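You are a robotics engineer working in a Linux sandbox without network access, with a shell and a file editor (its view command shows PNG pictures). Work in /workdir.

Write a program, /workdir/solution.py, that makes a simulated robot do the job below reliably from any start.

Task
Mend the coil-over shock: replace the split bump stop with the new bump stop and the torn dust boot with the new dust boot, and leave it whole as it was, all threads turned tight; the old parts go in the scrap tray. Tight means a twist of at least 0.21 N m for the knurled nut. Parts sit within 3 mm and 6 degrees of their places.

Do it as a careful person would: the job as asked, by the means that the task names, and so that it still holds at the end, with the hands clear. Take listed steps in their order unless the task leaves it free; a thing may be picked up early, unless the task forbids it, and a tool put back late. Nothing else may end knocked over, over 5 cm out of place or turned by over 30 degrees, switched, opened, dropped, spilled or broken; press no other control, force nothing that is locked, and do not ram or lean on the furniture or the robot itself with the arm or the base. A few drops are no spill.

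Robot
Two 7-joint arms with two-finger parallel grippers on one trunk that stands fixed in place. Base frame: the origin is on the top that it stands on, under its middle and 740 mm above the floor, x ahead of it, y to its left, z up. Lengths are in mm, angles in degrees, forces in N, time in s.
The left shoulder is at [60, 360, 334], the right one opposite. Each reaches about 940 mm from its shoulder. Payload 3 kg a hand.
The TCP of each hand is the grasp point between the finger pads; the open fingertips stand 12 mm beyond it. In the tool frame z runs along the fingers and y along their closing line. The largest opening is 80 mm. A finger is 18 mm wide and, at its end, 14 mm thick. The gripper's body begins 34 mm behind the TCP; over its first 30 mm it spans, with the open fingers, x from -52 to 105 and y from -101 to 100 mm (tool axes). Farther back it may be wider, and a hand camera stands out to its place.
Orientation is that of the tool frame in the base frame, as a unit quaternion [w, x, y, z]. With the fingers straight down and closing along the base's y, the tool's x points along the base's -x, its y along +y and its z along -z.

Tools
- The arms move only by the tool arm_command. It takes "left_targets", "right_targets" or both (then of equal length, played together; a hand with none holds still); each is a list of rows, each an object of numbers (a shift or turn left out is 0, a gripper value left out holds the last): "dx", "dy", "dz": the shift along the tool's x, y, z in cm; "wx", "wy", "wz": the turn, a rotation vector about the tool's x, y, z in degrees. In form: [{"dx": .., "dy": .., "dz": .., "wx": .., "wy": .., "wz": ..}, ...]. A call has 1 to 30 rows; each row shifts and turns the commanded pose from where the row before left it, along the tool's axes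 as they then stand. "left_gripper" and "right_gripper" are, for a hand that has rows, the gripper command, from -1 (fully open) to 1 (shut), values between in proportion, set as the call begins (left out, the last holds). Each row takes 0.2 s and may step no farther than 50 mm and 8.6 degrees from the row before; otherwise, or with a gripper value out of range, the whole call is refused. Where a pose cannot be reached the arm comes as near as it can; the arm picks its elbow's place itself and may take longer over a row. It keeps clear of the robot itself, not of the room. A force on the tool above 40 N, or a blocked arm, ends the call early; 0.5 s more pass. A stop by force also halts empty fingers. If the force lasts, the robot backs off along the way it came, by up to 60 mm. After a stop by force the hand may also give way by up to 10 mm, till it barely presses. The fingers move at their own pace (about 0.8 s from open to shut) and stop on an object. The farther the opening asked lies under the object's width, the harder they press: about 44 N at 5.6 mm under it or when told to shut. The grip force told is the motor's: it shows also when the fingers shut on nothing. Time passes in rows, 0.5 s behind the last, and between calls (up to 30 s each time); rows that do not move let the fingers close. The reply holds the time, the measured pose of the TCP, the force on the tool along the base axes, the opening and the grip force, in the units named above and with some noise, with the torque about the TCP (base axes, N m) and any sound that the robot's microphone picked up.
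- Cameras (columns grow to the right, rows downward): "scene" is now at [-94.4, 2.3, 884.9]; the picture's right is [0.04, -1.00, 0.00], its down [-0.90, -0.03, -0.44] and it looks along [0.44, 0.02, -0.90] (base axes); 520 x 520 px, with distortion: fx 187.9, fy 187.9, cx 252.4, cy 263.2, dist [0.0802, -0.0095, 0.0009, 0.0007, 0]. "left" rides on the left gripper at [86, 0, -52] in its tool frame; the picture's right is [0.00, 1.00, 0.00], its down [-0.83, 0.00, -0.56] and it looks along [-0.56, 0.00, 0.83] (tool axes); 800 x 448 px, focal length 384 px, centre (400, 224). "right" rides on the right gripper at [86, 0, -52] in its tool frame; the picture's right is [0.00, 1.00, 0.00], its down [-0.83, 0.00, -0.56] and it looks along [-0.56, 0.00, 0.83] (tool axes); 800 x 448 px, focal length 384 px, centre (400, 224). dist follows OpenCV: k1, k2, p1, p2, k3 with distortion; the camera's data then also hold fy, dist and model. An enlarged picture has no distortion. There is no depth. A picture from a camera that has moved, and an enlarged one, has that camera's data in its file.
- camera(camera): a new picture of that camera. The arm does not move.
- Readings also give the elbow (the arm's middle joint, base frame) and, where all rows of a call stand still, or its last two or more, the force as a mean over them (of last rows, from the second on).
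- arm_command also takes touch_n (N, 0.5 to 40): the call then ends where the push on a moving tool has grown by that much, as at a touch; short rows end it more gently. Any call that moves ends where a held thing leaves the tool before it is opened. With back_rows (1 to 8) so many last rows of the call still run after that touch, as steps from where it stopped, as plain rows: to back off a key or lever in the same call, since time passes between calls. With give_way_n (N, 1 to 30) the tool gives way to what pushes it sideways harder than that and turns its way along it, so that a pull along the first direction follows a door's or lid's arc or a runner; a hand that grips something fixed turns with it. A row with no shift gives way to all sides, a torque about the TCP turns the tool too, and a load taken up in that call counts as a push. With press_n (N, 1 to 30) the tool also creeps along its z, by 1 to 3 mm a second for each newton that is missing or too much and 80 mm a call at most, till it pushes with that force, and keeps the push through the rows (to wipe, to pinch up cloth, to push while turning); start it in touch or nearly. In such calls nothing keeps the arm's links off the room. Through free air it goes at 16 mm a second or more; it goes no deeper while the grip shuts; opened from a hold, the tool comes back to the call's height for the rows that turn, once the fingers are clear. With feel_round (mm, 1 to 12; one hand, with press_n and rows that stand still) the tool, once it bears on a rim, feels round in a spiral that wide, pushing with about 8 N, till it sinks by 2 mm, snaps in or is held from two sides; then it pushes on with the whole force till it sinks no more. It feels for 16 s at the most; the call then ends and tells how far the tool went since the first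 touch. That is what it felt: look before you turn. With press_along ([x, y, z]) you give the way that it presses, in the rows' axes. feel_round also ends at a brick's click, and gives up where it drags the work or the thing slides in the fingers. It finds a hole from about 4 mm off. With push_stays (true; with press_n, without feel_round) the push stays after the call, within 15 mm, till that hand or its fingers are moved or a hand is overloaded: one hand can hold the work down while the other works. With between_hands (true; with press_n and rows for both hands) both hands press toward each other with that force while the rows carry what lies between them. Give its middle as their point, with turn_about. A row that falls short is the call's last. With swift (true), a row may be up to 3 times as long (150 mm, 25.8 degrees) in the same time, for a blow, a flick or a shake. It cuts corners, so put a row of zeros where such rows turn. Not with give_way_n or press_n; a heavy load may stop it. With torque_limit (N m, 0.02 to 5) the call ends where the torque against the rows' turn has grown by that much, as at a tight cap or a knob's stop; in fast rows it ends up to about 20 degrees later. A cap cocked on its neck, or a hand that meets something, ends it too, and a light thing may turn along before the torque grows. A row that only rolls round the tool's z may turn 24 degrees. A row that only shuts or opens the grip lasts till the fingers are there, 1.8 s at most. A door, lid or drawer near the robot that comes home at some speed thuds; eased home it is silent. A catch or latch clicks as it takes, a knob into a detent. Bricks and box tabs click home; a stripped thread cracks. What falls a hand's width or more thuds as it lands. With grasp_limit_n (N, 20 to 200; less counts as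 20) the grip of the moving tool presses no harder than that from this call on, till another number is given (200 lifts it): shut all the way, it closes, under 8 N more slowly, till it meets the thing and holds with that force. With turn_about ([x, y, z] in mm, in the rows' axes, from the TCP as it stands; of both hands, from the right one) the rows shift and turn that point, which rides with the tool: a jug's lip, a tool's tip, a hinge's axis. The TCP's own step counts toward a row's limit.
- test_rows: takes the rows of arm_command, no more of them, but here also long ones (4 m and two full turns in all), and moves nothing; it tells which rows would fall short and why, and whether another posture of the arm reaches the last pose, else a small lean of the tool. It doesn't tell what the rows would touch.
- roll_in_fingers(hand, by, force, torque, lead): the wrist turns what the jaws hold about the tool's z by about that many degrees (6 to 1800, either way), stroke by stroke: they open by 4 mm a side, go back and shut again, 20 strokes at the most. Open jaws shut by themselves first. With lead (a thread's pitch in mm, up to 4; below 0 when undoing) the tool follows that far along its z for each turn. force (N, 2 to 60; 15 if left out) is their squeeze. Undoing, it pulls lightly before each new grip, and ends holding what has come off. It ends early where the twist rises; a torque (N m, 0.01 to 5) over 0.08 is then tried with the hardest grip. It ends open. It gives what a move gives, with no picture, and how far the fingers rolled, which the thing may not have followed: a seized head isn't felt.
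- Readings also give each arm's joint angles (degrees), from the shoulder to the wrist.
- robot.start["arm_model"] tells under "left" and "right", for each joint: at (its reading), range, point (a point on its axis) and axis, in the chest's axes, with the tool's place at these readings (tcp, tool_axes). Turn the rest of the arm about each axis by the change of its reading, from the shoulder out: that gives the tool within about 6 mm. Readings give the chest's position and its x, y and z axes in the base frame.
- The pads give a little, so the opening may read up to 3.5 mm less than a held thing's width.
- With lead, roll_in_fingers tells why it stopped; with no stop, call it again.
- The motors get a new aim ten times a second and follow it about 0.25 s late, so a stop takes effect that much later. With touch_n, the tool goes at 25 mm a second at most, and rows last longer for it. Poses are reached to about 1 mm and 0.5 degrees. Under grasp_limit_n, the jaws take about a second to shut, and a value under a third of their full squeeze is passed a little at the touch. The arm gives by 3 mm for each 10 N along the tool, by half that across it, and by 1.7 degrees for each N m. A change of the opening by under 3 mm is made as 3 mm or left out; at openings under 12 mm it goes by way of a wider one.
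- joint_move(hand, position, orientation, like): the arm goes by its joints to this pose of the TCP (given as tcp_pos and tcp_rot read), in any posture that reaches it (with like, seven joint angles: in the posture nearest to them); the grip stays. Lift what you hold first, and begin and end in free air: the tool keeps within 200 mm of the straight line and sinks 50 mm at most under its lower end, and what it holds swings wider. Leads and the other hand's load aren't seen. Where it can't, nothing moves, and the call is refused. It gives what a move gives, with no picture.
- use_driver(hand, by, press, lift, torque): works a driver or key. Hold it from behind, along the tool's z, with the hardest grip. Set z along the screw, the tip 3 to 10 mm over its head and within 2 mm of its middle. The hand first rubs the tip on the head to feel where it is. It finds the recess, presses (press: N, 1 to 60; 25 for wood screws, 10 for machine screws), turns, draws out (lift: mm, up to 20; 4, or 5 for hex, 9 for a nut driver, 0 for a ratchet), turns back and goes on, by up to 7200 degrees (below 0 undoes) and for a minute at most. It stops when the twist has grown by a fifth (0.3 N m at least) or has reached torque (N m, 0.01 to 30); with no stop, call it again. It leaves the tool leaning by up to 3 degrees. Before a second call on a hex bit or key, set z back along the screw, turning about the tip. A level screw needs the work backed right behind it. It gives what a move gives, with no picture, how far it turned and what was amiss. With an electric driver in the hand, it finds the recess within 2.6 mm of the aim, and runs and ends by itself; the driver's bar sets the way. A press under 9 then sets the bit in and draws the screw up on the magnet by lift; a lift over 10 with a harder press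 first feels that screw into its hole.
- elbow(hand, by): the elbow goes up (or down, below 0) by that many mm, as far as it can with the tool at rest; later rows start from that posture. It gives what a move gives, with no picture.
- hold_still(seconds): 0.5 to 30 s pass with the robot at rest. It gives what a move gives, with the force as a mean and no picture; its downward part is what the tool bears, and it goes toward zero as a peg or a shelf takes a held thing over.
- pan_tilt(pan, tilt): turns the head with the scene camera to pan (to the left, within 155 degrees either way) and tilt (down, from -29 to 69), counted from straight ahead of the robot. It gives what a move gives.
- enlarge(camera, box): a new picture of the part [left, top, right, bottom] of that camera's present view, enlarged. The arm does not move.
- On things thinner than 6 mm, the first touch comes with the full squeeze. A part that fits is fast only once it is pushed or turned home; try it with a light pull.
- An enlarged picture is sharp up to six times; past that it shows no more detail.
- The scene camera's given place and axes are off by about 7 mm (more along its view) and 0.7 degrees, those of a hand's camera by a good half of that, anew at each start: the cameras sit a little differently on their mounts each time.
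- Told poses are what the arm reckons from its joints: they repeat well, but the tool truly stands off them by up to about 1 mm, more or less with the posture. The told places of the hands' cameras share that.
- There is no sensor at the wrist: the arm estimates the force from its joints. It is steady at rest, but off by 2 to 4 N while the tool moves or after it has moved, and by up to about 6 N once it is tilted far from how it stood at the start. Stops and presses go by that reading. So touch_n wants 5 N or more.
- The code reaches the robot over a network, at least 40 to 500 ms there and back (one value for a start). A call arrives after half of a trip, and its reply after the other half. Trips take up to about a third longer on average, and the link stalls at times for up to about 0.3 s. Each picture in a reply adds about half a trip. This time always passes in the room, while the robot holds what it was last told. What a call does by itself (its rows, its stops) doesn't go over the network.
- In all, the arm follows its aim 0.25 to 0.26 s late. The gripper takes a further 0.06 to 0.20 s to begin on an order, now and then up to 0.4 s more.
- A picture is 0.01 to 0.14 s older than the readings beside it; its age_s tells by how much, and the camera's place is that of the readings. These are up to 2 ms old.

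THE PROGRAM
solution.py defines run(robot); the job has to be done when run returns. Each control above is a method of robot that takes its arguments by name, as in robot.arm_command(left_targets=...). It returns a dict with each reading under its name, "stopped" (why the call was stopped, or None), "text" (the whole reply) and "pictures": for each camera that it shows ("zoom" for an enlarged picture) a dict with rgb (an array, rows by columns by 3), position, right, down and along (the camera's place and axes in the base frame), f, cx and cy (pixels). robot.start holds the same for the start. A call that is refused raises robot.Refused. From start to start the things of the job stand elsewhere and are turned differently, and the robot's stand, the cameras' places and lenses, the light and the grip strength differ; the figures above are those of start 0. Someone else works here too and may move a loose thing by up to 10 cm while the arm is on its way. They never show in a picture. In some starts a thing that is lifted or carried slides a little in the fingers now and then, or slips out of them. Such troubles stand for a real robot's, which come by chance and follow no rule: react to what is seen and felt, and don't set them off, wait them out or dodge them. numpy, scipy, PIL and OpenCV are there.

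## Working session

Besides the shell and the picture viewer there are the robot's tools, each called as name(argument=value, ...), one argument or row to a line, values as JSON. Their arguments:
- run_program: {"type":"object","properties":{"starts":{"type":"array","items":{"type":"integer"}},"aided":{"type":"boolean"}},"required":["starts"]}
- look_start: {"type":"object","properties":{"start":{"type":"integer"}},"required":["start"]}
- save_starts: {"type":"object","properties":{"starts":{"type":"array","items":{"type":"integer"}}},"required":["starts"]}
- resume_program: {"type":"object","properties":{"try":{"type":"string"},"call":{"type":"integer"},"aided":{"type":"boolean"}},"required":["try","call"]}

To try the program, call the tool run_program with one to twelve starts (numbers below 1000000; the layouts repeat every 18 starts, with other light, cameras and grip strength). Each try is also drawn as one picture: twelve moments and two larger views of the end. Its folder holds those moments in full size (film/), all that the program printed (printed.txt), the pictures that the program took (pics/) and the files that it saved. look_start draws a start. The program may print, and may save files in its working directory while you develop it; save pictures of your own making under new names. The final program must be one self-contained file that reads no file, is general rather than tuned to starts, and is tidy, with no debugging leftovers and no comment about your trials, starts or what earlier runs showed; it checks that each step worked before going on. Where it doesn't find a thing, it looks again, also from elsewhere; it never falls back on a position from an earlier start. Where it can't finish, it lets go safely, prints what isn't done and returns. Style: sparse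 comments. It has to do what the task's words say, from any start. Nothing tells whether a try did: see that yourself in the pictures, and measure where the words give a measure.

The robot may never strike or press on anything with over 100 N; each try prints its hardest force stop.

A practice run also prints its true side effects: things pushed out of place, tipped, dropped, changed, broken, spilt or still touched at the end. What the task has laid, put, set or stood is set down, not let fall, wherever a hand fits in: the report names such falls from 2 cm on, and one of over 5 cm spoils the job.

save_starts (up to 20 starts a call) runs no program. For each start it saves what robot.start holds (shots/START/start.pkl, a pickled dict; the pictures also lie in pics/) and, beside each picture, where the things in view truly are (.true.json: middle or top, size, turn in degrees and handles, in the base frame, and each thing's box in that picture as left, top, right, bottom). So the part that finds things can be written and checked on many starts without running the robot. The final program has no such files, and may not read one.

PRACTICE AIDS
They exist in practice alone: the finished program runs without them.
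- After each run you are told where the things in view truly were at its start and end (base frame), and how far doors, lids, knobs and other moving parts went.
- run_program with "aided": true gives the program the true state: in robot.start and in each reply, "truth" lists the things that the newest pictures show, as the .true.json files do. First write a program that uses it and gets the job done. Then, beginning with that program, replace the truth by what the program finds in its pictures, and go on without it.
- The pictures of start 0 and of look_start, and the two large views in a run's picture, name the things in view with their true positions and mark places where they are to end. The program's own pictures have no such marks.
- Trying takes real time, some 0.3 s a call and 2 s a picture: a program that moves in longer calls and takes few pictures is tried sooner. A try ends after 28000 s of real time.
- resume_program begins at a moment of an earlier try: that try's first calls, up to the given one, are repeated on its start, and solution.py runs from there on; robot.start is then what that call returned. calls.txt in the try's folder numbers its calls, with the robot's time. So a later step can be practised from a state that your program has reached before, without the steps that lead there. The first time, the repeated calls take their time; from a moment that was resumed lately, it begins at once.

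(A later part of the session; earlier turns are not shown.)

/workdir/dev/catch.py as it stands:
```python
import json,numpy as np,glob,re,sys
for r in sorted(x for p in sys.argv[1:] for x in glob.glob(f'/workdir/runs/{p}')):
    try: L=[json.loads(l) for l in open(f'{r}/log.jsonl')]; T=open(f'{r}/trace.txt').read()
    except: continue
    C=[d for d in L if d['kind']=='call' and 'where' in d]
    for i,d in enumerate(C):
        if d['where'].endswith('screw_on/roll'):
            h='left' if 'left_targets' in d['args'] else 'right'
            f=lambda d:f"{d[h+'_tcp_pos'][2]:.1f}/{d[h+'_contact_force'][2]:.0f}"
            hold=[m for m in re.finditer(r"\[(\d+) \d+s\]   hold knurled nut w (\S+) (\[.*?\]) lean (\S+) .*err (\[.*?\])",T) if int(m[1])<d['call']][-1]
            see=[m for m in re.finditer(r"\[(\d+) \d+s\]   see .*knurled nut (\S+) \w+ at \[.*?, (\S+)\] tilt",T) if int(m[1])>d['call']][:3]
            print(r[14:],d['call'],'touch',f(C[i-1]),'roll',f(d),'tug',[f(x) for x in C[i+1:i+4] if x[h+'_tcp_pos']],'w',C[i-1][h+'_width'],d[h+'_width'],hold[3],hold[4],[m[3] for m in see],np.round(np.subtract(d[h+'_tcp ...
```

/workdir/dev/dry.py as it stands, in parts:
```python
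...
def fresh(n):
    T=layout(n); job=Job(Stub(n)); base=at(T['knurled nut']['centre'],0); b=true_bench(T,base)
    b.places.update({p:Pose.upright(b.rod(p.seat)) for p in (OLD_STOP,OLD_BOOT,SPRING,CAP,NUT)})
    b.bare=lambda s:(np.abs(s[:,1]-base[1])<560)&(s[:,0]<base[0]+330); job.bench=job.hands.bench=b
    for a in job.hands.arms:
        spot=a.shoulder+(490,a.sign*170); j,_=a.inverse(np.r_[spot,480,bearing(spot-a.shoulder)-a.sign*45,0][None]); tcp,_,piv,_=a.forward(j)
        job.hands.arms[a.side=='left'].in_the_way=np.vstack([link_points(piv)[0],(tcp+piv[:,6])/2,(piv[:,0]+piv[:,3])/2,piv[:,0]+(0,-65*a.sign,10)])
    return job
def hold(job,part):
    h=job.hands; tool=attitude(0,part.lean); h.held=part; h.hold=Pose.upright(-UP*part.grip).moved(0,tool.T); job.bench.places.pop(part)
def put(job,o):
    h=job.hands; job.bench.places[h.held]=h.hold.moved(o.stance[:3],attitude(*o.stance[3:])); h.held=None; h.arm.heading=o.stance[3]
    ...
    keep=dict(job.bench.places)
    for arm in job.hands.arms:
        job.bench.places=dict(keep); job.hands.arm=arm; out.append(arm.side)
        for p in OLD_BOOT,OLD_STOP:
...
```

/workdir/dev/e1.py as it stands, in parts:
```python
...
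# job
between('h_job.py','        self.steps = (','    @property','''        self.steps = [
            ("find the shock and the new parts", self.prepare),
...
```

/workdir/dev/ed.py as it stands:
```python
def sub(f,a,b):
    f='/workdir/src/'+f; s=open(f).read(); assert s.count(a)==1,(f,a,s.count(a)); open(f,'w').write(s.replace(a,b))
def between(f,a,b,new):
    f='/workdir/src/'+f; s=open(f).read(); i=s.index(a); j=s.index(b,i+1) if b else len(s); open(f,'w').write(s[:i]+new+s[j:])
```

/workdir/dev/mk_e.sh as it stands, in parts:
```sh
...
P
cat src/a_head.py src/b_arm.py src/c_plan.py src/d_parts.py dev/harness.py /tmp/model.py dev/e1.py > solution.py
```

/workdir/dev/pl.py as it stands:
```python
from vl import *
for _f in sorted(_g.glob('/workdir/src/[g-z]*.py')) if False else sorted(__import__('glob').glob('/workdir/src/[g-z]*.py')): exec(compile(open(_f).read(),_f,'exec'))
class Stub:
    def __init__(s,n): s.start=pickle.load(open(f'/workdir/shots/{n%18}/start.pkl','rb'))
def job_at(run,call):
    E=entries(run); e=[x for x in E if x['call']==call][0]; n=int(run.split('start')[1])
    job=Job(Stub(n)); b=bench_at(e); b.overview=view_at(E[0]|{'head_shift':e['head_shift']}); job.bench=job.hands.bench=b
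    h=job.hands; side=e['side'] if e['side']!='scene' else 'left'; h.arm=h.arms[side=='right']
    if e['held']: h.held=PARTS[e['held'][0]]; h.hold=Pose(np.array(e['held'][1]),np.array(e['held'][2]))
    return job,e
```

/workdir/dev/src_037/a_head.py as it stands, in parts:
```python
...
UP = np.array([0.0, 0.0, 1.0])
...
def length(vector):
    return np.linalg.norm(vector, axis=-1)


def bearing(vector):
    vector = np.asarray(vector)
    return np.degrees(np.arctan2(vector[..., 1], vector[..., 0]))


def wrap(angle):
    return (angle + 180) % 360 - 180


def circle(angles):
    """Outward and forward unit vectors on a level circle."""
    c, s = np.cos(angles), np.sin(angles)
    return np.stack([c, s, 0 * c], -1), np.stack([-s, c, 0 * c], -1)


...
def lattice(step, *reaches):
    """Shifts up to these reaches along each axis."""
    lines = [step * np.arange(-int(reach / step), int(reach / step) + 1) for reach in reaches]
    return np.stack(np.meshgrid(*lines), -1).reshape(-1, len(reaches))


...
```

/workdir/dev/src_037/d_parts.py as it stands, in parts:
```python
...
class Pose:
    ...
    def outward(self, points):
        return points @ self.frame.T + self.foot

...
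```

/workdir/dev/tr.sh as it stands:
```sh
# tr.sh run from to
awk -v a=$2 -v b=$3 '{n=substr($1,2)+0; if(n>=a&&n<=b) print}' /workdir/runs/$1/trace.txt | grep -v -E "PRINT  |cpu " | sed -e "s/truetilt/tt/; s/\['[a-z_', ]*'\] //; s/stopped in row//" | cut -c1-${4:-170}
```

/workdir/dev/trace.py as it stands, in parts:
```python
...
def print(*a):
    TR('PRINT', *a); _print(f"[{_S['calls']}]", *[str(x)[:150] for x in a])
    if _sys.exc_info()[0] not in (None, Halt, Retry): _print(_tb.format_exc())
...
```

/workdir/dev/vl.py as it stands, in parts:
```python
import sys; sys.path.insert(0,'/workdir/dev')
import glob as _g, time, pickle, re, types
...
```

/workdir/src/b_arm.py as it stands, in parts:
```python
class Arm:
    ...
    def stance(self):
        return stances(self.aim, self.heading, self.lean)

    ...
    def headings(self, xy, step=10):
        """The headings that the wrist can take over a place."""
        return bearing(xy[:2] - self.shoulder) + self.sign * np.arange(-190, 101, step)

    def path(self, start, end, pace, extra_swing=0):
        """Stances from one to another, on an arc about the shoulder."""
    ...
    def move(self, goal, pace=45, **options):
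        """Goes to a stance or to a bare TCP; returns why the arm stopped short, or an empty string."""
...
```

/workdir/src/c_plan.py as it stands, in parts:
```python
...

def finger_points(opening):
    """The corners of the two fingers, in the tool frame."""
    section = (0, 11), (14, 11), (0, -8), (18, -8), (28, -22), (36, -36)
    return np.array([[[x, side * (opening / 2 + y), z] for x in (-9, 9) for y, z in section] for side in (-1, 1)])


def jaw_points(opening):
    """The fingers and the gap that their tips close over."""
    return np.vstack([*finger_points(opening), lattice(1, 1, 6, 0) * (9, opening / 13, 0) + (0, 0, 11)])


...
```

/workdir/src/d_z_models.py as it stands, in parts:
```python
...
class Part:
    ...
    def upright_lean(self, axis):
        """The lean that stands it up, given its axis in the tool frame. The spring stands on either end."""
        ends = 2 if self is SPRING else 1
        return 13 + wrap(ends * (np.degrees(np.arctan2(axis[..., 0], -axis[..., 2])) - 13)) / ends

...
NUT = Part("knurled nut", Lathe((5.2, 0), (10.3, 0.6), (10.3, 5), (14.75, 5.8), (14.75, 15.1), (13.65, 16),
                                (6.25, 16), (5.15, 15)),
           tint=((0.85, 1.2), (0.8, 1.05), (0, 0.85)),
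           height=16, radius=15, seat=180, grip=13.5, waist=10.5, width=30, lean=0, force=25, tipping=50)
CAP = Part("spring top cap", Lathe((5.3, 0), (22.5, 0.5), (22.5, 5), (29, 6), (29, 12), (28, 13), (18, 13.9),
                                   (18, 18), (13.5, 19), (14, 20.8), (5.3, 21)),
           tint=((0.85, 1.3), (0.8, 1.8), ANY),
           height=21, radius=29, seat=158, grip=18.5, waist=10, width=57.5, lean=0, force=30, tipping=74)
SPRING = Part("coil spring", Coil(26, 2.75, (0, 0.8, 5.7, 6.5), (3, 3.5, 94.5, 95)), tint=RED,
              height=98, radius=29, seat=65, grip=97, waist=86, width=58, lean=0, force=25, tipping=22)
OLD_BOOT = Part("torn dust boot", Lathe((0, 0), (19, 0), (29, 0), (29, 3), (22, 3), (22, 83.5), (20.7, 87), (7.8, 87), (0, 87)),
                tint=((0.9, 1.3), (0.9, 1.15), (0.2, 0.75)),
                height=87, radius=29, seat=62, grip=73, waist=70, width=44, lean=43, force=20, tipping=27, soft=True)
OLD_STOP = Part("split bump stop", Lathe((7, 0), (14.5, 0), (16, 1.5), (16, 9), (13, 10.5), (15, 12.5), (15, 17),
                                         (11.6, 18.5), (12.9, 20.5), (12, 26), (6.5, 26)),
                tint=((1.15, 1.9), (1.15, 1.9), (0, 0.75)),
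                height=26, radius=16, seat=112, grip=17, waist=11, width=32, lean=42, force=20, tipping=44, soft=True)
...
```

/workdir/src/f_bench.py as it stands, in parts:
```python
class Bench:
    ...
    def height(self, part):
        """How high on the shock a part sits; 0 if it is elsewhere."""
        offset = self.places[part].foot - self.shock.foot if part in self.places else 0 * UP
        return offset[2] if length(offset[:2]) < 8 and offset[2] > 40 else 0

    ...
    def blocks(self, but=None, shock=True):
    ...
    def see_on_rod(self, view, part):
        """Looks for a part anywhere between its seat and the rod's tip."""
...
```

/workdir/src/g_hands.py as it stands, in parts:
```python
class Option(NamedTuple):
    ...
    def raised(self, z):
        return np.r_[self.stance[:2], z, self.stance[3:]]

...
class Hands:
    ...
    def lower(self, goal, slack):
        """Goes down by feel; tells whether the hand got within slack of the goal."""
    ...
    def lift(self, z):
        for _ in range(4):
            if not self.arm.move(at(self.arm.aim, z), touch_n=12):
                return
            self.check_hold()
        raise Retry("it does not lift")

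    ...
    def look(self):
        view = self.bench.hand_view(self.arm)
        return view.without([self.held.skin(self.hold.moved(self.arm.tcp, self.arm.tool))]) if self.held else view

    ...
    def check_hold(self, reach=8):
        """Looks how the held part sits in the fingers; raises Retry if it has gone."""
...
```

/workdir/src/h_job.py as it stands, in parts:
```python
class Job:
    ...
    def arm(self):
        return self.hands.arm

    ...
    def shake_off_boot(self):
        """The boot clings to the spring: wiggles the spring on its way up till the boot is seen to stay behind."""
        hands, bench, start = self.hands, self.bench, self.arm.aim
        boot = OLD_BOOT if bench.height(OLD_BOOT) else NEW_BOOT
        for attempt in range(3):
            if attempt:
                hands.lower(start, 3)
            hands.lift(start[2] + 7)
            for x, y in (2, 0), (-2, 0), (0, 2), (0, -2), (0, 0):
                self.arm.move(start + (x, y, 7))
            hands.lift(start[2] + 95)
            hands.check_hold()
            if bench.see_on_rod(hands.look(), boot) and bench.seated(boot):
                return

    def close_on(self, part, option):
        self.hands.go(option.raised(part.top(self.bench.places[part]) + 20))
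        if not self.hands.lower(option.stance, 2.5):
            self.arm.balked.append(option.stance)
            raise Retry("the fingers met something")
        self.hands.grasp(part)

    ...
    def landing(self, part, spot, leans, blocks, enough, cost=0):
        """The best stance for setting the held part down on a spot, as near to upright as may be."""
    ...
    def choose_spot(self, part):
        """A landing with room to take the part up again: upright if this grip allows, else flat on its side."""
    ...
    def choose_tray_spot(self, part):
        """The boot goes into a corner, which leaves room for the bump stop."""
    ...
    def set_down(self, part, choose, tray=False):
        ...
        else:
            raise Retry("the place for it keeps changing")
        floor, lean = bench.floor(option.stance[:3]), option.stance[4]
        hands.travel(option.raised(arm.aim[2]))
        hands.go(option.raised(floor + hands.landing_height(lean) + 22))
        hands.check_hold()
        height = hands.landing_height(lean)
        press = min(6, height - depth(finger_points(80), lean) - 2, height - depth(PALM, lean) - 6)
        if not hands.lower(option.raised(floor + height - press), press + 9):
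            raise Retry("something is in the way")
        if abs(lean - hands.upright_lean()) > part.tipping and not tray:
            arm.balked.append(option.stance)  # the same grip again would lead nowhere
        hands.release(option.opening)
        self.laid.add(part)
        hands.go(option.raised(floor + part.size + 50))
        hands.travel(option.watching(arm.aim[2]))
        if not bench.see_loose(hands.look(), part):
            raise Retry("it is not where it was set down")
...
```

```bash
cd /workdir; sh dev/tr.sh 038_start51 183 240 165; echo; sh dev/tr.sh 038_start40 172 182 165;  sh dev/tr.sh 038_start40 334 362 165; python3 dev/catch.py '038_*' 2>&1 | tail -20
```

```text
[183 364s]   see new bump stop 0.73 OK at [248.8, -111.9, 13.0] tilt 0 err [0.8, 0.1, -0.0] tt 0
[183 364s]   tray True [191.96, 193.16, -0.02] 61.91 [191.0, 193.0, 4.0] -118.0
[183 364s]   choose_tray_spot torn dust boot right [238.28, 214.79, 76.53, 22.73, 42.8] room 11.54 open 55
[187 370s]   hold torn dust boot w 43.9 [-20.72, -0.1, 21.86] lean 42.8 at [238.3, 214.8, 156.2] tilt 0 err [0.3, -0.2, -1.8] tt 0
[188 370s]   tray True [191.42, 193.02, -0.07] 62.05 [191.0, 193.0, 4.0] -118.0
[190 373s]   hold torn dust boot w 43.9 [-20.75, -0.12, 21.82] lean 42.88 at [238.6, 214.5, 69.5] tilt 0 err [0.6, 0.5, -1.5] tt 0
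[191 378s] stop:  15 (right hand): the force on the tool changed by as mu | scrap/set_down/lower/move
[194 381s]   see torn dust boot 0.75 OK at [238.1, 214.5, 47.4] tilt 0 err [1.1, -0.5, -0.6] tt 0
[194 381s] ===== put the split bump stop in the scrap tray
[194 381s] take_off split bump stop
[195 383s] inspect split bump stop
[198 387s]   see split bump stop 0.6 OK at [280.6, 0.2, 124.2] tilt 0 err [0.6, 0.2, -0.8] tt 0
[203 398s]   hold split bump stop w 29.9 [-1.12, 0.02, 1.9] lean 42.75 at [280.1, 0.3, 125.9] tilt 1 err [0.1, 0.3, 0.9] tt 0
[205 404s]   hold split bump stop w 30.6 [-1.36, -0.14, 2.06] lean 42.65 at [280.4, 0.2, 219.4] tilt 1 err [0.4, 0.2, 1.4] tt 0
[205 404s] set_down split bump stop
[205 404s]   choose_tray_spot split bump stop right [218.08, 149.1, 24.27, 242.77, 17.06] room 1.99 open 43
[208 416s]   hold split bump stop w 30.6 [-1.29, -0.1, 1.98] lean 42.64 at [218.4, 148.4, 132.2] tilt 25 err [1.4, 0.4, 0.2] tt 25
[209 416s]   see knurled nut 0.73 OK at [385.1, 134.6, 8.0] tilt 0 err [1.1, -0.4, -0.0] tt 0
[209 416s]   see torn dust boot 0.23 NO at [238.4, 214.7, 47.4] tilt 0 err [1.4, -0.3, -0.6] tt 0
[209 416s]   tray True [192.22, 193.6, -0.17] 61.9 [191.0, 193.0, 4.0] -118.0
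[212 421s]   hold split bump stop w 30.6 [-1.19, -0.07, 2.01] lean 42.29 at [217.6, 148.7, 45.8] tilt 25 err [0.6, 0.7, 0.8] tt 25
[213 423s] stop:  4 (right hand): the force on the tool changed by as muc | scrap/set_down/lower/move
[213 423s] PRINT Trying again to put the split bump stop in the scrap tray: something is in the way
[214 432s] ===== put the split bump stop in the scrap tray
[214 432s] set_down split bump stop
[214 432s]   choose_tray_spot split bump stop right [218.63, 149.51, 24.04, 242.72, 16.92] room 1.89 open 43
[217 438s]   hold split bump stop w 30.6 [-1.27, -0.09, 1.98] lean 42.51 at [218.2, 149.5, 131.0] tilt 26 err [1.2, 0.5, -0.0] tt 25
[218 438s]   see knurled nut 0.74 OK at [385.0, 134.7, 8.0] tilt 0 err [1.0, -0.3, -0.0] tt 0
[218 438s]   see torn dust boot 0.25 NO at [238.6, 215.5, 47.4] tilt 0 err [0.6, 0.5, -0.6] tt 0
[218 438s]   tray True [192.45, 194.2, -0.19] 61.99 [191.0, 194.0, 4.0] -118.0
[221 442s]   hold split bump stop w 30.6 [-1.09, -0.08, 1.94] lean 42.39 at [218.5, 149.4, 45.8] tilt 25 err [1.5, 1.4, 0.8] tt 25
[222 445s] stop:  4 (right hand): the force on the tool changed by as muc | scrap/set_down/lower/move
[222 445s] PRINT Trying again to put the split bump stop in the scrap tray: something is in the way
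[223 453s] ===== put the split bump stop in the scrap tray
[223 453s] set_down split bump stop
[223 453s]   choose_tray_spot split bump stop right [218.9, 150.1, 23.95, 242.71, 16.96] room 1.92 open 43
[226 459s]   hold split bump stop w 30.6 [-1.27, -0.1, 1.98] lean 42.53 at [218.7, 149.2, 131.1] tilt 25 err [0.7, 0.2, 1.1] tt 25
[227 459s]   see knurled nut 0.72 OK at [385.1, 134.5, 8.0] tilt 0 err [1.1, -0.5, -0.0] tt 0
[227 459s]   see torn dust boot 0.25 NO at [238.9, 216.3, 47.4] tilt 0 err [0.9, 0.3, -0.6] tt 0
[227 459s]   tray True [192.65, 195.01, -0.19] 62.0 [192.0, 195.0, 4.0] -118.0
[230 464s]   hold split bump stop w 30.6 [-1.33, -0.05, 2.09] lean 42.35 at [218.4, 149.8, 45.6] tilt 25 err [1.4, 0.8, 0.6] tt 25
[231 466s] stop:  4 (right hand): the force on the tool changed by as muc | scrap/set_down/lower/move
[232 469s] stop:  11 (right hand): the force on the tool changed by as mu | scrap/set_down/lower/move
[235 472s]   see split bump stop 0.66 OK at [218.2, 141.7, 17.0] tilt 0 err [1.2, 0.7, -0.0] tt 0
[235 472s] ===== fit the new bump stop
[235 472s] pick_up new bump stop
[235 472s]   choose_grip new bump stop left [248.77, -111.85, 18.96, -68.18, 42.0] room 26.05 open 54
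[235 472s] use left

[173 329s]   hold coil spring w 56.2 [0.21, 0.39, 48.24] lean 0.21 at [330.7, 0.5, 208.7] tilt 0 err [-0.3, -0.5, -0.3] tt 0
[174 329s]   see torn dust boot 0.0 NO none
[176 333s]   hold coil spring w 56.2 [0.34, 0.37, 48.17] lean 0.5 at [330.5, 0.5, 254.1] tilt 1 err [0.5, -0.5, 0.1] tt 0
[176 333s] set_down coil spring
[176 333s]   choose_grip new dust boot left [277.5, -189.95, 72.96, -43.42, 43.0] room 50.56 open 66
[176 333s]   choose_grip new bump stop right [460.13, 70.1, 22.66, 76.68, 58.0] room -5.43 open 43
[176 333s]   choose_grip knurled nut left [540.74, 164.66, 13.51, -62.13, 0.0] room 27.59 open 52
[176 333s]   choose_grip spring top cap left [195.37, 14.65, 18.45, -43.59, 0.0] room 26.24 open 79.5
[176 333s]   choose_spot coil spring left [390.39, -256.15, 96.95, -41.79, 0.5] room 55.89 open 69
[177 338s] heard: thud
[180 342s]   hold coil spring w 56.2 [0.22, 0.37, 48.34] lean 0.54 at [389.2, -256.0, 158.8] tilt 0 err [0.2, -1.0, -0.2] tt 0
[336 639s]   hold coil spring w 58.1 [0.45, 0.4, 48.12] lean -0.02 at [391.1, -256.0, 48.6] tilt 0 err [0.1, -1.0, -0.4] tt 0
[338 641s]   hold coil spring w 58.1 [0.44, 0.33, 47.98] lean 0.18 at [390.3, -255.4, 73.5] tilt 0 err [0.3, -0.4, -0.5] tt 0
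[338 641s] put_on coil spring
[339 643s] stop:  4 (left hand): the held thing left the tool; the comman | put_on/line_up/travel/go/move
[340 643s]   hold coil spring w 40.3 [0.44, 0.33, 47.98] lean 0.18 at [390.6, -255.4, 189.7] tilt 1 err [2.6, 1.6, 140.7] tt 0
[343 648s] PRINT Trying again to fit the coil spring: it slipped out of the fingers
[345 652s] ===== fit the coil spring
[345 652s] find coil spring
[345 652s] inspect coil spring
[347 653s]   see coil spring 0.0 NO at [330.1, -0.4, 113.0] tilt 0 err [-57.9, 256.6, 64.0] tt 0
[349 658s]   see coil spring 0.0 NO at [330.0, -0.5, 111.8] tilt 0 err [-58.0, 256.5, 62.8] tt 0
[350 658s]   see coil spring 0.25 NO at [368.9, 238.2, 52.4] tilt 47 err [-19.1, 495.2, 3.4] tt 0
[359 682s]   see coil spring 0.57 OK at [385.2, -253.7, 48.7] tilt 0 err [-2.8, 3.3, -0.3] tt 0
[359 682s] sweep coil spring
[359 682s] pick_up coil spring
[359 682s]   choose_grip coil spring left [385.22, -253.65, 96.73, -27.08, 0.0] room 95.59 open 80
[362 693s]   see coil spring 0.64 OK at [388.0, -257.0, 48.8] tilt 0 err [-0.0, 0.0, -0.2] tt 0
[362 693s]   choose_grip coil spring left [387.97, -256.96, 96.77, -27.01, 0.0] room 93.28 open 80
038_start36 381 touch 202.4/-1 roll 200.8/2 tug ['200.9/-14', '200.8/3', '200.8/-1'] w 29.9 29.3 [-1.36, 0.25, 6.42] 0.18 ['194.4', '193.5', '192.2'] [ 0.2 -1.3]
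038_start37 340 touch 200.9/-1 roll 199.4/2 tug ['199.5/-13', '199.5/1', '198.3/-0'] w 29.2 29.2 [0.16, 0.06, 4.84] 0.14 ['195.8', '194.3', '193.2'] [-0.7  0. ]
038_start38 387 touch 200.9/-1 roll 199.7/3 tug ['199.8/-12', '199.9/2', '198.7/2'] w 30.0 29.9 [-0.39, 0.05, 4.65] 0.49 ['195.8', '194.9', '193.4'] [-0.1 -0.1]
038_start40 423 touch 200.9/1 roll 199.7/1 tug ['199.8/-11', '199.7/-0', '198.7/1'] w 29.6 29.6 [-0.02, 0.23, 4.68] 0.86 ['195.1', '194.1', '192.8'] [ 0.1 -0.1]
038_start42 363 touch 200.6/0 roll 199.5/3 tug ['199.5/-12', '199.5/2', '198.4/0'] w 29.2 29.2 [0.19, 0.11, 4.91] 0.18 ['195.7', '194.4', '193.2'] [ 0.2 -0.2]
038_start43 382 touch 201.3/2 roll 200.2/5 tug ['200.3/-9', '200.3/4', '199.0/2'] w 30.0 29.7 [-0.02, 0.06, 4.5] -0.18 ['195.8', '195.0', '193.4'] [ 0.2 -0.1]
038_start45 380 touch 201.0/2 roll 199.8/3 tug ['199.9/-10', '199.9/3', '199.9/3'] w 29.1 29.1 [-0.0, -0.08, 5.37] 0.27 ['195.3', '194.2', '193.1'] [ 0.3 -0.1]
038_start47 379 touch 201.7/2 roll 200.6/4 tug ['200.7/-10', '200.6/4', '200.6/2'] w 29.0 29.0 [-0.26, -0.02, 5.39] 0.33 ['196.0', '194.9', '193.4'] [1.2 0.1]
038_start49 336 touch 201.1/2 roll 199.7/3 tug ['201.1/-8', '201.2/7', '201.1/3'] w 29.8 29.8 [0.35, 0.04, 4.8] 0.06 ['195.8', '194.7', '193.3'] [-0.4 -0.1]
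038_start50 380 touch 201.5/3 roll 200.2/3 tug ['200.2/-12', '200.2/2', '200.2/2'] w 29.1 29.1 [0.3, 0.08, 5.3] 0.58 ['196.0', '194.4', '193.6'] [-0.5 -0.1]
038_start51 360 touch 201.9/0 roll 201.6/3 tug ['206.1/-1', '228.8/-1'] w 29.2 29.2 [0.15, -0.11, 5.26] 0.3 ['196.0', '194.5', '193.5'] [0.3 0.1]
038_start51 372 touch 200.0/0 roll 198.6/2 tug ['198.7/-11', '198.7/1', '198.6/1'] w 28.9 28.9 [0.63, -0.23, 3.14] 1.4 ['196.0', '194.5', '193.5'] [ 2.5 -0.5]
038_start53 351 touch 201.7/2 roll 200.6/4 tug ['200.9/-11', '200.9/1', '200.9/1'] w 29.2 29.2 [0.05, 0.09, 5.1] 0.24 ['195.7', '194.5', '193.2'] [-0.1  0.1]
```

```bash
cd /workdir; sh dev/tr.sh 038_start40 140 174 165; sh dev/tr.sh 038_start40 183 215 165; grep -h -A12 "take_off coil" runs/03[78]_*/trace.txt | grep "see.*torn" | sed -e "s/\['[a-z_', ]*'\] //" | cut -c1-90
```

```text
[141 269s]   hold coil spring w 56.6 [0.95, 0.26, 47.93] lean -0.07 at [330.0, 0.2, 113.9] tilt 0 err [0.0, 0.2, -0.1] tt 0
[149 280s]   hold coil spring w 56.6 [0.71, 0.28, 48.21] lean -0.11 at [330.1, 0.7, 208.9] tilt 0 err [0.1, -0.3, -0.1] tt 0
[150 280s]   see torn dust boot 0.35 OK at [329.8, -0.3, 109.5] tilt 0 err [0.8, -0.3, 3.5] tt 0
[161 305s]   hold coil spring w 56.2 [0.41, 0.32, 48.12] lean 0.27 at [330.1, 0.6, 208.8] tilt 0 err [0.1, -0.4, -0.2] tt 0
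[162 305s]   see torn dust boot 0.0 NO none
[173 329s]   hold coil spring w 56.2 [0.21, 0.39, 48.24] lean 0.21 at [330.7, 0.5, 208.7] tilt 0 err [-0.3, -0.5, -0.3] tt 0
[174 329s]   see torn dust boot 0.0 NO none
[184 346s]   hold coil spring w 56.2 [0.11, 0.35, 48.31] lean 0.72 at [389.2, -255.9, 72.1] tilt 0 err [0.2, -0.9, 0.1] tt 0
[185 350s] stop:  16 (left hand): the force on the tool changed by as muc | set_aside/set_down/lower/move
[189 354s]   see coil spring 0.69 OK at [390.7, -255.8, 48.8] tilt 0 err [-0.3, 0.2, -0.2] tt 0
[189 354s] ===== put the torn dust boot in the scrap tray
[189 354s] take_off torn dust boot
[190 356s] inspect torn dust boot
[194 362s]   see torn dust boot 0.53 OK at [330.6, -0.7, 105.8] tilt 0 err [-0.4, 0.3, -0.2] tt 0
[199 374s]   hold torn dust boot w 43.7 [-21.0, 0.11, 21.72] lean 42.85 at [330.7, -0.6, 104.4] tilt 0 err [-0.3, -0.6, -1.6] tt 0
[201 381s]   hold torn dust boot w 43.7 [-21.37, 0.19, 21.8] lean 42.83 at [330.7, -0.4, 247.7] tilt 0 err [-0.3, -0.4, -1.3] tt 0
[201 381s] set_down torn dust boot
[201 381s]   choose_tray_spot torn dust boot left [419.42, 329.09, 78.04, -45.01, 42.83] room 11.51 open 55
[205 388s]   hold torn dust boot w 43.7 [-20.3, 0.21, 21.11] lean 42.91 at [419.5, 328.6, 158.1] tilt 0 err [-0.5, -0.4, 0.1] tt 0
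[206 388s]   tray True [431.84, 283.35, -0.01] 60.04 [433.0, 284.0, 4.0] -120.0
[208 390s]   hold torn dust boot w 43.7 [-19.39, 0.08, 20.43] lean 43.12 at [420.0, 328.2, 70.0] tilt 0 err [-1.0, 0.2, 1.0] tt 0
[209 394s] stop:  15 (left hand): the force on the tool changed by as muc | scrap/set_down/lower/move
[212 397s]   see torn dust boot 0.68 OK at [420.0, 328.5, 47.5] tilt 0 err [-1.0, -0.5, -0.5] tt 0
[212 397s] ===== put the split bump stop in the scrap tray
[212 397s] take_off split bump stop
[213 398s] inspect split bump stop
[155 276s]   see torn dust boot 0.37 OK at [279.1, -48.9, 110.6] tilt 0 err [-0.9, 1.1, 4.
[166 297s]   see torn dust boot 0.0 NO none
[177 319s]   see torn dust boot 0.46 OK at [279.2, -49.2, 105.7] tilt 0 err [-0.8, 0.8, -0
[152 285s]   see torn dust boot 0.48 OK at [228.1, -49.2, 107.9] tilt 0 err [-0.9, 0.8, 1.
[158 250s]   see torn dust boot 0.4 OK at [330.1, -0.9, 104.7] tilt 0 err [0.1, -0.9, -1.3
[156 250s]   see torn dust boot 0.39 OK at [330.6, 1.0, 109.3] tilt 0 err [1.6, 1.0, 3.3] 
[143 253s]   see torn dust boot 0.52 OK at [280.9, -50.3, 107.4] tilt 0 err [0.9, -0.3, 1.
[171 280s]   see torn dust boot 0.44 OK at [330.1, 0.5, 110.0] tilt 0 err [1.1, 1.5, 4.0] 
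[182 300s]   see torn dust boot 0.0 NO none
[193 320s]   see torn dust boot 0.42 OK at [330.4, 0.5, 111.8] tilt 0 err [0.4, 1.5, 5.8] 
[153 280s]   see torn dust boot 0.46 OK at [330.7, -0.5, 108.7] tilt 0 err [0.7, 0.5, 2.7]
[156 250s]   see torn dust boot 0.43 OK at [330.3, -99.4, 108.6] tilt 0 err [1.3, 0.6, 2.6
[152 260s]   see torn dust boot 0.54 OK at [330.0, -1.1, 106.0] tilt 0 err [1.0, -1.1, 0.0
[158 281s]   see torn dust boot 0.54 OK at [329.3, 100.3, 111.2] tilt 0 err [-1.7, 1.3, 5.
[169 302s]   see torn dust boot 0.59 OK at [329.2, 100.2, 110.4] tilt 0 err [-1.8, 1.2, 4.
[180 322s]   see torn dust boot 0.44 OK at [329.0, 100.2, 109.2] tilt 0 err [0.0, 0.2, 3.2
[158 296s]   see torn dust boot 0.48 OK at [330.7, 101.4, 110.0] tilt 0 err [1.7, 1.4, 4.0
[170 321s]   see torn dust boot 0.45 OK at [330.7, 101.4, 108.5] tilt 0 err [1.7, 1.4, 2.5
[157 318s]   see torn dust boot 0.5 OK at [279.7, -148.7, 106.5] tilt 0 err [-0.3, 1.3, 0.
[151 284s]   see torn dust boot 0.44 OK at [279.1, -49.5, 108.7] tilt 0 err [0.1, 1.5, 2.7
[152 249s]   see torn dust boot 0.62 OK at [330.8, 50.7, 124.3] tilt 0 err [0.8, 1.7, 0.3]
[163 270s]   see torn dust boot 0.46 OK at [330.8, 51.2, 103.3] tilt 0 err [0.8, 0.2, -2.7
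[156 306s]   see torn dust boot 0.44 OK at [229.9, -49.1, 109.8] tilt 0 err [-0.1, 0.9, 3.
[167 330s]   see torn dust boot 0.41 OK at [230.0, -49.2, 110.4] tilt 0 err [0.0, 1.8, 4.4
[178 354s]   see torn dust boot 0.47 OK at [230.1, -49.0, 106.3] tilt 0 err [0.1, 1.0, 0.3
[150 280s]   see torn dust boot 0.35 OK at [329.8, -0.3, 109.5] tilt 0 err [0.8, -0.3, 3.5
[162 305s]   see torn dust boot 0.0 NO none
[174 329s]   see torn dust boot 0.0 NO none
[154 264s]   see torn dust boot 0.48 OK at [331.3, -0.3, 107.5] tilt 0 err [0.3, -0.3, 1.5
[152 248s]   see torn dust boot 0.32 OK at [330.1, 0.6, 110.7] tilt 0 err [0.1, 0.6, 4.7] 
[163 269s]   see torn dust boot 0.32 OK at [330.2, 0.6, 110.6] tilt 0 err [0.2, -0.4, 4.6]
[174 290s]   see torn dust boot 0.52 OK at [330.0, 0.3, 104.3] tilt 0 err [1.0, 0.3, -1.7]
[149 255s]   see torn dust boot 0.45 OK at [328.3, -100.5, 109.8] tilt 0 err [-1.7, -0.5, 
[160 276s]   see torn dust boot 0.0 NO none
[171 298s]   see torn dust boot 0.47 OK at [328.4, -100.8, 106.5] tilt 0 err [-1.6, 0.2, 0
[157 272s]   see torn dust boot 0.32 OK at [329.8, 101.7, 109.5] tilt 0 err [-0.2, 1.7, 3.
[168 293s]   see torn dust boot 0.44 OK at [329.6, 101.6, 108.5] tilt 0 err [0.6, 1.6, 2.5
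[153 294s]   see torn dust boot 0.53 OK at [330.4, 48.7, 108.6] tilt 0 err [0.4, -1.3, 2.6
[162 298s]   see torn dust boot 0.46 OK at [331.2, 99.8, 107.6] tilt 0 err [2.2, 0.8, 1.6]
[152 299s]   see torn dust boot 0.54 OK at [279.3, -0.1, 104.9] tilt 0 err [-0.7, -0.1, -1
[152 237s]   see torn dust boot 0.28 NO at [329.8, -99.3, 106.9] tilt 0 err [0.8, 1.7, 0.9
[164 258s]   see torn dust boot 0.47 OK at [329.7, -99.0, 108.2] tilt 0 err [-0.3, 1.0, 2.
```

```bash
cd /workdir; python3 - <<'P'
import sys; sys.path.insert(0,'dev')
from ed import *
between('c_plan.py','def finger_points','def jaw_points','''def finger_points(opening):
    """Points on the two fingers, in the tool frame."""
    section = (0, 11), (7, 11), (14, 11), (0, -8), (18, -8), (28, -22), (36, -36)
    return np.array([[[x, side * (opening / 2 + y), z] for x in (-9, 0, 9) for y, z in section] for side in (-1, 1)])


''')
between('h_job.py','        for attempt in range(3):\n            if attempt:\n                hands.lower(start, 3)','    def close_on','''        hands.lift(start[2] + 7)
        for wiggle in 2, 2.5, 3:
            for x, y in (1, 0), (-1, 0), (0, 1), (0, -1), (0, 0):
                self.arm.move(start + (wiggle * x, wiggle * y, 7))
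            hands.lift(start[2] + 95)
            hands.check_hold()
            if bench.see_on_rod(hands.look(), boot) and bench.height(boot) < boot.seat + 50 or wiggle == 3:
                return
            hands.lower(start + 7 * UP, 3)

''')
sub('h_job.py','''        if not hands.lower(option.raised(floor + height - press), press + 9):
            raise Retry''','''        if not hands.lower(option.raised(floor + height - press), press + (17 if tray else 9)):
            arm.balked.append(option.stance)
            raise Retry''')
P
cd dev; (python3 dry.py 0 1 2 3 4 5 6 7 8 > /tmp/d1.txt 2>&1 &); python3 dry.py 9 10 11 12 13 14 15 16 17 > /tmp/d2.txt 2>&1; sleep 15; cat /tmp/d1.txt /tmp/d2.txt; grep -h "choose_tray_spot split" ../runs/03[78]_*/trace.txt | cut -d' ' -f8- 
```

```text
0 262 [35, 46, 28, 'left', (94, 12, 43), (92, 7, 29), 'right', (72, 12, 43), (71, 11, 29), ('r', 11, 9, 77), ('r', 17, 43, 89)]
1 309 [28, 35, 63, 'left', (100, 12, 43), (98, 11, 29), 'right', (105, 12, 43), (56, 11, 29), ('r', 13, 42, 45), ('r', 31, 43, 44)]
2 312 [31, 27, 28, 'left', (71, 12, 43), (69, 11, 29), 'right', (53, 12, 43), (54, 11, 29), ('r', 14, 16, 30), ('l', 41, 43, 62)]
3 255 [31, 28, 52, 'left', (94, 12, 43), (92, 10, 17), 'right', (75, 12, 43), (75, 9, 29), ('r', 30, 42, 31), ('r', 33, 43, 30)]
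4 381 [35, 29, 27, 'left', (60, 12, 43), (62, 11, 29), 'right', (85, 12, 43), (83, 11, 29), ('r', 6, 42, 44), ('r', 30, 43, 46)]
5 294 [32, 29, 41, 'left', (73, 12, 43), (69, 11, 29), 'right', (72, 12, 43), (67, 11, 29), ('r', 10, 42, 85), ('r', 38, 43, 87)]
6 206 [32, 29, 34, 'left', (100, 12, 43), (100, 5, 29), 'right', (90, 12, 43), (92, 8, 17), ('l', 9, 42, 87), ('l', 77, 43, 87)]
7 396 [28, 25, 52, 'left', (110, 12, 43), (103, 11, 29), 'right', (99, 12, 43), (86, 11, 29), ('r', 5, 42, 75), ('r', 45, 43, 75)]
8 307 [39, 33, 47, 'left', (61, 12, 43), (67, 8, 29), 'right', (64, 12, 43), (60, 10, 17), ('l', 30, 42, 64), ('r', 33, 43, 61)]
9 261 [47, 37, 31, 'left', (81, 12, 43), (82, 9, 17), 'right', (76, 12, 43), (74, 10, 17), ('r', 14, 23, 36), ('r', 32, 43, 36)]
10 232 [31, 42, 27, 'left', (30, 12, 43), (47, 11, 29), 'right', (59, 12, 43), (61, 3, 29), ('l', 15, 42, 66), ('r', 36, 43, 57)]
11 292 [25, 38, 62, 'left', (83, 12, 43), (82, 11, 29), 'right', (67, 12, 43), (67, 11, 29), ('r', 6, 42, 69), ('r', 51, 43, 68)]
12 329 [32, 46, 43, 'left', (66, 11, 43), (62, 9, 29), 'right', (101, 12, 43), (107, 3, 17), ('r', 35, 42, 98), ('r', 43, 43, 98)]
13 267 [29, 31, 40, 'left', (35, 12, 43), (52, 8, 29), 'right', (62, 12, 43), (59, 11, 29), ('l', 21, 42, 58), ('r', 27, 43, 109)]
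14 351 [32, 32, 67, 'left', (88, 12, 43), (86, 9, 29), 'right', (93, 12, 43), (57, 10, 29), ('r', 20, 9, 47), ('r', 32, 43, 44)]
15 212 [32, 37, 45, 'left', (92, 12, 43), (88, 11, 29), 'right', (84, 12, 43), (86, 1, 0), ('l', 26, 42, 96), ('r', 58, 43, 68)]
16 249 [38, 37, 33, 'left', (54, 12, 43), (57, 11, 29), 'right', (50, 12, 43), (48, 10, 29), ('r', 5, 42, 46), ('r', 15, 65, 47)]
17 285 [31, 38, 57, 'left', (62, 12, 43), (57, 11, 29), 'right', (55, 12, 43), (49, 11, 29), ('l', 22, 42, 63), ('r', 26, 43, 60)]
stop right [242.17, 138.56, 23.39, 209.95, 29.83] room 8.89 open 43
stop right [345.66, 209.96, 23.79, 23.33, 29.72] room 10.28 open 43
stop right [315.43, 258.77, 23.11, -12.56, 29.58] room 10.24 open 43
stop left [451.6, 274.05, 23.32, -32.3, 29.66] room 10.38 open 43
stop right [239.01, 94.99, 25.52, -31.63, 16.92] room 8.49 open 43
stop left [467.36, 278.83, 24.26, -41.29, 29.83] room 11.28 open 43
stop left [352.91, 278.55, 23.35, -105.63, 29.78] room 8.41 open 43
stop right [280.36, 257.96, 23.62, 80.32, 29.87] room 9.47 open 43
stop right [263.69, 176.4, 25.19, 119.35, 17.09] room 8.6 open 43
stop left [338.95, 262.01, 23.35, -99.48, 29.68] room 8.61 open 43
stop left [380.8, 458.17, 25.77, -113.32, 16.94] room 8.48 open 43
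stop right [215.53, 171.82, 23.74, 23.67, 29.78] room 3.36 open 43
stop right [260.39, 220.54, 23.56, 50.97, 29.9] room 3.14 open 43
stop left [338.62, 222.83, 23.14, -106.17, 29.66] room 8.59 open 43
stop right [310.99, 186.6, 23.91, 205.36, 29.97] room 10.52 open 43
stop left [451.2, 271.72, 23.57, -42.66, 29.91] room 10.04 open 43
stop right [261.49, 260.71, 22.87, 12.02, 29.75] room 9.07 open 43
stop left [466.48, 277.35, 22.94, -41.52, 29.8] room 10.0 open 43
stop right [292.18, 203.61, 23.42, -12.39, 29.59] room 10.69 open 43
stop left [369.28, 313.77, 22.17, -18.46, 29.81] room 8.93 open 43
stop right [302.3, 278.19, 25.45, 59.18, 16.99] room 10.39 open 43
stop left [406.13, 249.74, 22.02, -27.68, 30.03] room 8.55 open 43
stop right [218.08, 149.1, 24.27, 242.77, 17.06] room 1.99 open 43
stop right [218.63, 149.51, 24.04, 242.72, 16.92] room 1.89 open 43
stop right [218.9, 150.1, 23.95, 242.71, 16.96] room 1.92 open 43
stop right [314.04, 159.64, 22.36, -16.13, 30.02] room 9.43 open 43
```

```bash
cd /workdir/dev; cat > /tmp/a.py <<'P'
import sys; sys.path.insert(0,'/workdir/dev')
from dry import *
for n in map(int,sys.argv[1:]):
    job=fresh(n); b=job.bench
    for p in NUT,CAP,SPRING: hold(job,p); o=job.choose_spot(p); put(job,o)
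    arm=job.hands.arm=job.tray_arm; keep=dict(b.places); out=[]
    for sx,sy in (1,1),(-1,1),(-1,-1),(1,-1):
        b.places=dict(keep); hold(job,OLD_BOOT); spot=b.tray.outward(np.array([41*sx,31*sy,4]))
        o=job.landing(OLD_BOOT,spot,[43,30],b.blocks(),12); put(job,o); hold(job,OLD_STOP); s=job.choose_tray_spot(OLD_STOP); job.hands.held=None
        out.append((round(wrap(bearing(spot-b.tray.foot)-bearing(b.tray.foot[:2]-arm.shoulder))*arm.sign),round(o.room),round(s.room),round(s.stance[4])))
    print(n,arm.side,sorted(out),flush=True)
P
(python3 /tmp/a.py 0 1 2 3 4 5 6 7 8 > /tmp/d1.txt 2>&1 &); python3 /tmp/a.py 9 10 11 12 13 14 15 16 17 > /tmp/d2.txt 2>&1; sleep 15; cat /tmp/d1.txt /tmp/d2.txt
```

```text
0 right [(-94, 12, 11, 29), (-20, 12, 5, 29), (86, 12, 9, 29), (160, 12, 11, 29)]
1 left [(-126, 12, 11, 29), (-51, 12, 9, 29), (54, 12, 9, 29), (129, 12, 11, 29)]
2 right [(-96, 12, 10, 29), (-21, 12, 11, 29), (84, 12, 11, 29), (159, 12, 10, 29)]
3 right [(-152, 12, 10, 29), (-46, 12, 11, 29), (28, 12, 9, 29), (134, 12, 9, 17)]
4 left [(-146, 12, 11, 29), (-71, 12, 9, 29), (34, 12, 9, 29), (109, 12, 11, 29)]
5 right [(-92, 12, 11, 29), (-18, 12, 9, 17), (88, 12, 8, 29), (162, 12, 11, 29)]
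6 right [(-158, 12, 11, 29), (-52, 7, 9, 29), (22, 12, 8, 17), (128, 12, 5, 29)]
7 left [(-157, 12, 11, 29), (-83, 12, 8, 29), (23, 12, 8, 29), (97, 12, 11, 29)]
8 left [(-135, 12, 10, 29), (-60, 12, 8, 29), (45, 12, 8, 29), (120, 12, 11, 29)]
9 right [(-153, 12, 9, 29), (-47, 12, 11, 29), (27, 12, 10, 17), (133, 12, 9, 29)]
10 right [(-85, 9, 10, 29), (-11, 12, 5, 29), (95, 12, 3, 29), (169, 12, 11, 29)]
11 left [(-121, 12, 11, 29), (-47, 12, 9, 29), (59, 12, 9, 29), (133, 12, 11, 29)]
12 left [(-149, 12, 10, 29), (-74, 12, 9, 17), (31, 12, 9, 29), (106, 12, 6, 29)]
13 right [(-165, 12, 9, 29), (-59, 12, 11, 29), (15, 12, 9, 17), (121, 12, 10, 17)]
14 left [(-151, 12, 9, 29), (-76, 12, 8, 29), (29, 12, 9, 29), (104, 12, 9, 29)]
15 right [(-128, 6, 9, 29), (-22, -9, 8, 29), (52, 12, 1, 0), (158, 12, 3, 29)]
16 right [(-163, 12, 11, 29), (-57, 1, 9, 29), (17, 12, 8, 17), (123, 12, 2, 29)]
17 right [(-149, 12, 11, 29), (-43, 12, 11, 29), (31, 12, 11, 17), (137, 12, 11, 17)]
```

```bash
cd /workdir; python3 - <<'P'
import sys; sys.path.insert(0,'dev')
from ed import *
between('h_job.py','    def choose_tray_spot','    def set_down','''    def choose_tray_spot(self, part):
        """The boot goes into the corner that leaves this arm most room for the bump stop."""
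        tray, blocks, options = self.bench.tray, self.bench.blocks(), []
        leans = np.clip(self.hands.upright_lean(), -30, 50) * np.array([1, 0.7, 0.4, 0])
        aside = circle(np.radians(self.arm.headings(tray.foot)[6]))[0]
        for offset in lattice(1 if part is OLD_BOOT else 0.5, 1, 1, 0) * (70 - part.radius, 60 - part.radius, 0):
            gain = (length(offset) / 10 + aside @ tray.frame @ offset / 4) * (part is OLD_BOOT)
            options.append(self.landing(part, tray.outward(offset + 4 * UP), leans, blocks, 12, -gain))
        return max(options, key=first)

''')
P
cd dev; sed -i 's/for arm in job.hands.arms:\n        job.bench.places=dict(keep)/X/' dry.py; python3 - <<'P'
s=open('dry.py').read().replace("    for arm in job.hands.arms:\n        job.bench.places=dict(keep)","    for arm in [job.tray_arm]:\n        job.bench.places=dict(keep)"); open('dry.py','w').write(s)
P
(python3 dry.py 0 1 2 3 4 5 6 7 8 > /tmp/d1.txt 2>&1 &); python3 dry.py 9 10 11 12 13 14 15 16 17 > /tmp/d2.txt 2>&1; sleep 15; cat /tmp/d1.txt /tmp/d2.txt | cut -c1-75; cat drop.py
```

```text
0 262 [35, 46, 28, 'right', (72, 12, 43), (67, 11, 29), ('r', 11, 9, 80), (
1 309 [28, 35, 63, 'left', (100, 12, 43), (101, 11, 29), ('l', 21, 42, 91),
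2 312 [31, 27, 28, 'right', (53, 12, 43), (53, 10, 29), ('r', 15, 16, 59), 
3 255 [31, 28, 52, 'right', (75, 12, 43), (77, 10, 29), ('r', 38, 42, 75), 
4 381 [35, 29, 27, 'left', (60, 12, 43), (60, 11, 29), ('l', 20, -12, 80), 
5 294 [32, 29, 41, 'right', (72, 12, 43), (67, 11, 29), ('r', 10, 42, 85), 
6 206 [32, 29, 34, 'right', (90, 12, 43), (92, 11, 29), ('l', 9, 42, 100), 
7 396 [28, 25, 52, 'left', (110, 12, 43), (103, 11, 29), ('l', 19, 16, 104)
8 307 [39, 33, 47, 'left', (61, 12, 43), (70, 10, 29), ('l', 30, 42, 63), (
9 261 [47, 37, 31, 'right', (76, 12, 43), (68, 11, 29), ('r', 12, 9, 74), (
10 232 [31, 42, 27, 'right', (59, 12, 43), (62, 11, 29), ('l', 15, 42, 31),
11 292 [25, 38, 62, 'left', (83, 12, 43), (82, 11, 29), ('r', 6, 42, 67), (
12 329 [32, 46, 43, 'left', (66, 12, 43), (74, 10, 29), ('l', 31, 42, 77), 
13 267 [29, 31, 40, 'right', (62, 12, 43), (59, 11, 29), ('l', 21, 42, 35),
14 351 [32, 32, 67, 'left', (88, 12, 43), (86, 9, 29), ('l', 21, -12, 85), 
15 212 [32, 37, 45, 'right', (84, 12, 43), (83, 5, 42), ('l', 26, 42, 89), 
16 249 [38, 37, 33, 'right', (50, 12, 43), (48, 10, 29), ('r', 5, 42, 46), 
17 285 [31, 38, 57, 'right', (55, 12, 43), (51, 11, 29), ('l', 22, 42, 59),


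# practice only: lets each carried part fall at a random moment, so that the recovery can be exercised
_D = dict(rng=None, done={}, last={})
_spy_getattr = Spy.__getattr__
def _dropping(s, name):
    g = _spy_getattr(s, name)
    if name != 'arm_command': return g
    def h(**k):
        job = _S['job']; side = job.hands.arm.side; rows = k[side + '_targets']; part = job.hands.held
        if _D['rng'] is None: _D['rng'] = np.random.default_rng(SEED + int(s.start['pictures']['scene']['rgb'].sum()) % 100000)
        if side + '_gripper' in k: _D['last'][side] = k[side + '_gripper']
        key = job.steps[0][0] if job.steps else ''
        if part and len(rows) >= 3 and 'travel' in _stack() and key not in _D['done'] and _D['rng'].random() < 0.8:
            _D['done'][key] = 1
            if _D['rng'].random() > CHANCE.get(part.name, CHANCE['*']): return g(**k)
            n = int(_D['rng'].integers(0, len(rows) - 1)); TR('INJECT drop of', part.name)
            if n: g(**{side + '_targets': rows[:n]})
            g(**{side + '_targets': rows[n:n + 3], side + '_gripper': max(-1, 1 - (part.width + 14) / 40)})
            r = g(**{side + '_targets': [{'dx': 0}], side + '_gripper': _D['last'][side]})
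            r['stopped'] = 'the held thing left the tool (injected)'
            return r
        return g(**k)
    return h
Spy.__getattr__ = _dropping
```

```bash
cd /workdir; sh dev/mk.sh drop 7 "{'*':0.22}"
```

```text
1759 solution.py
```

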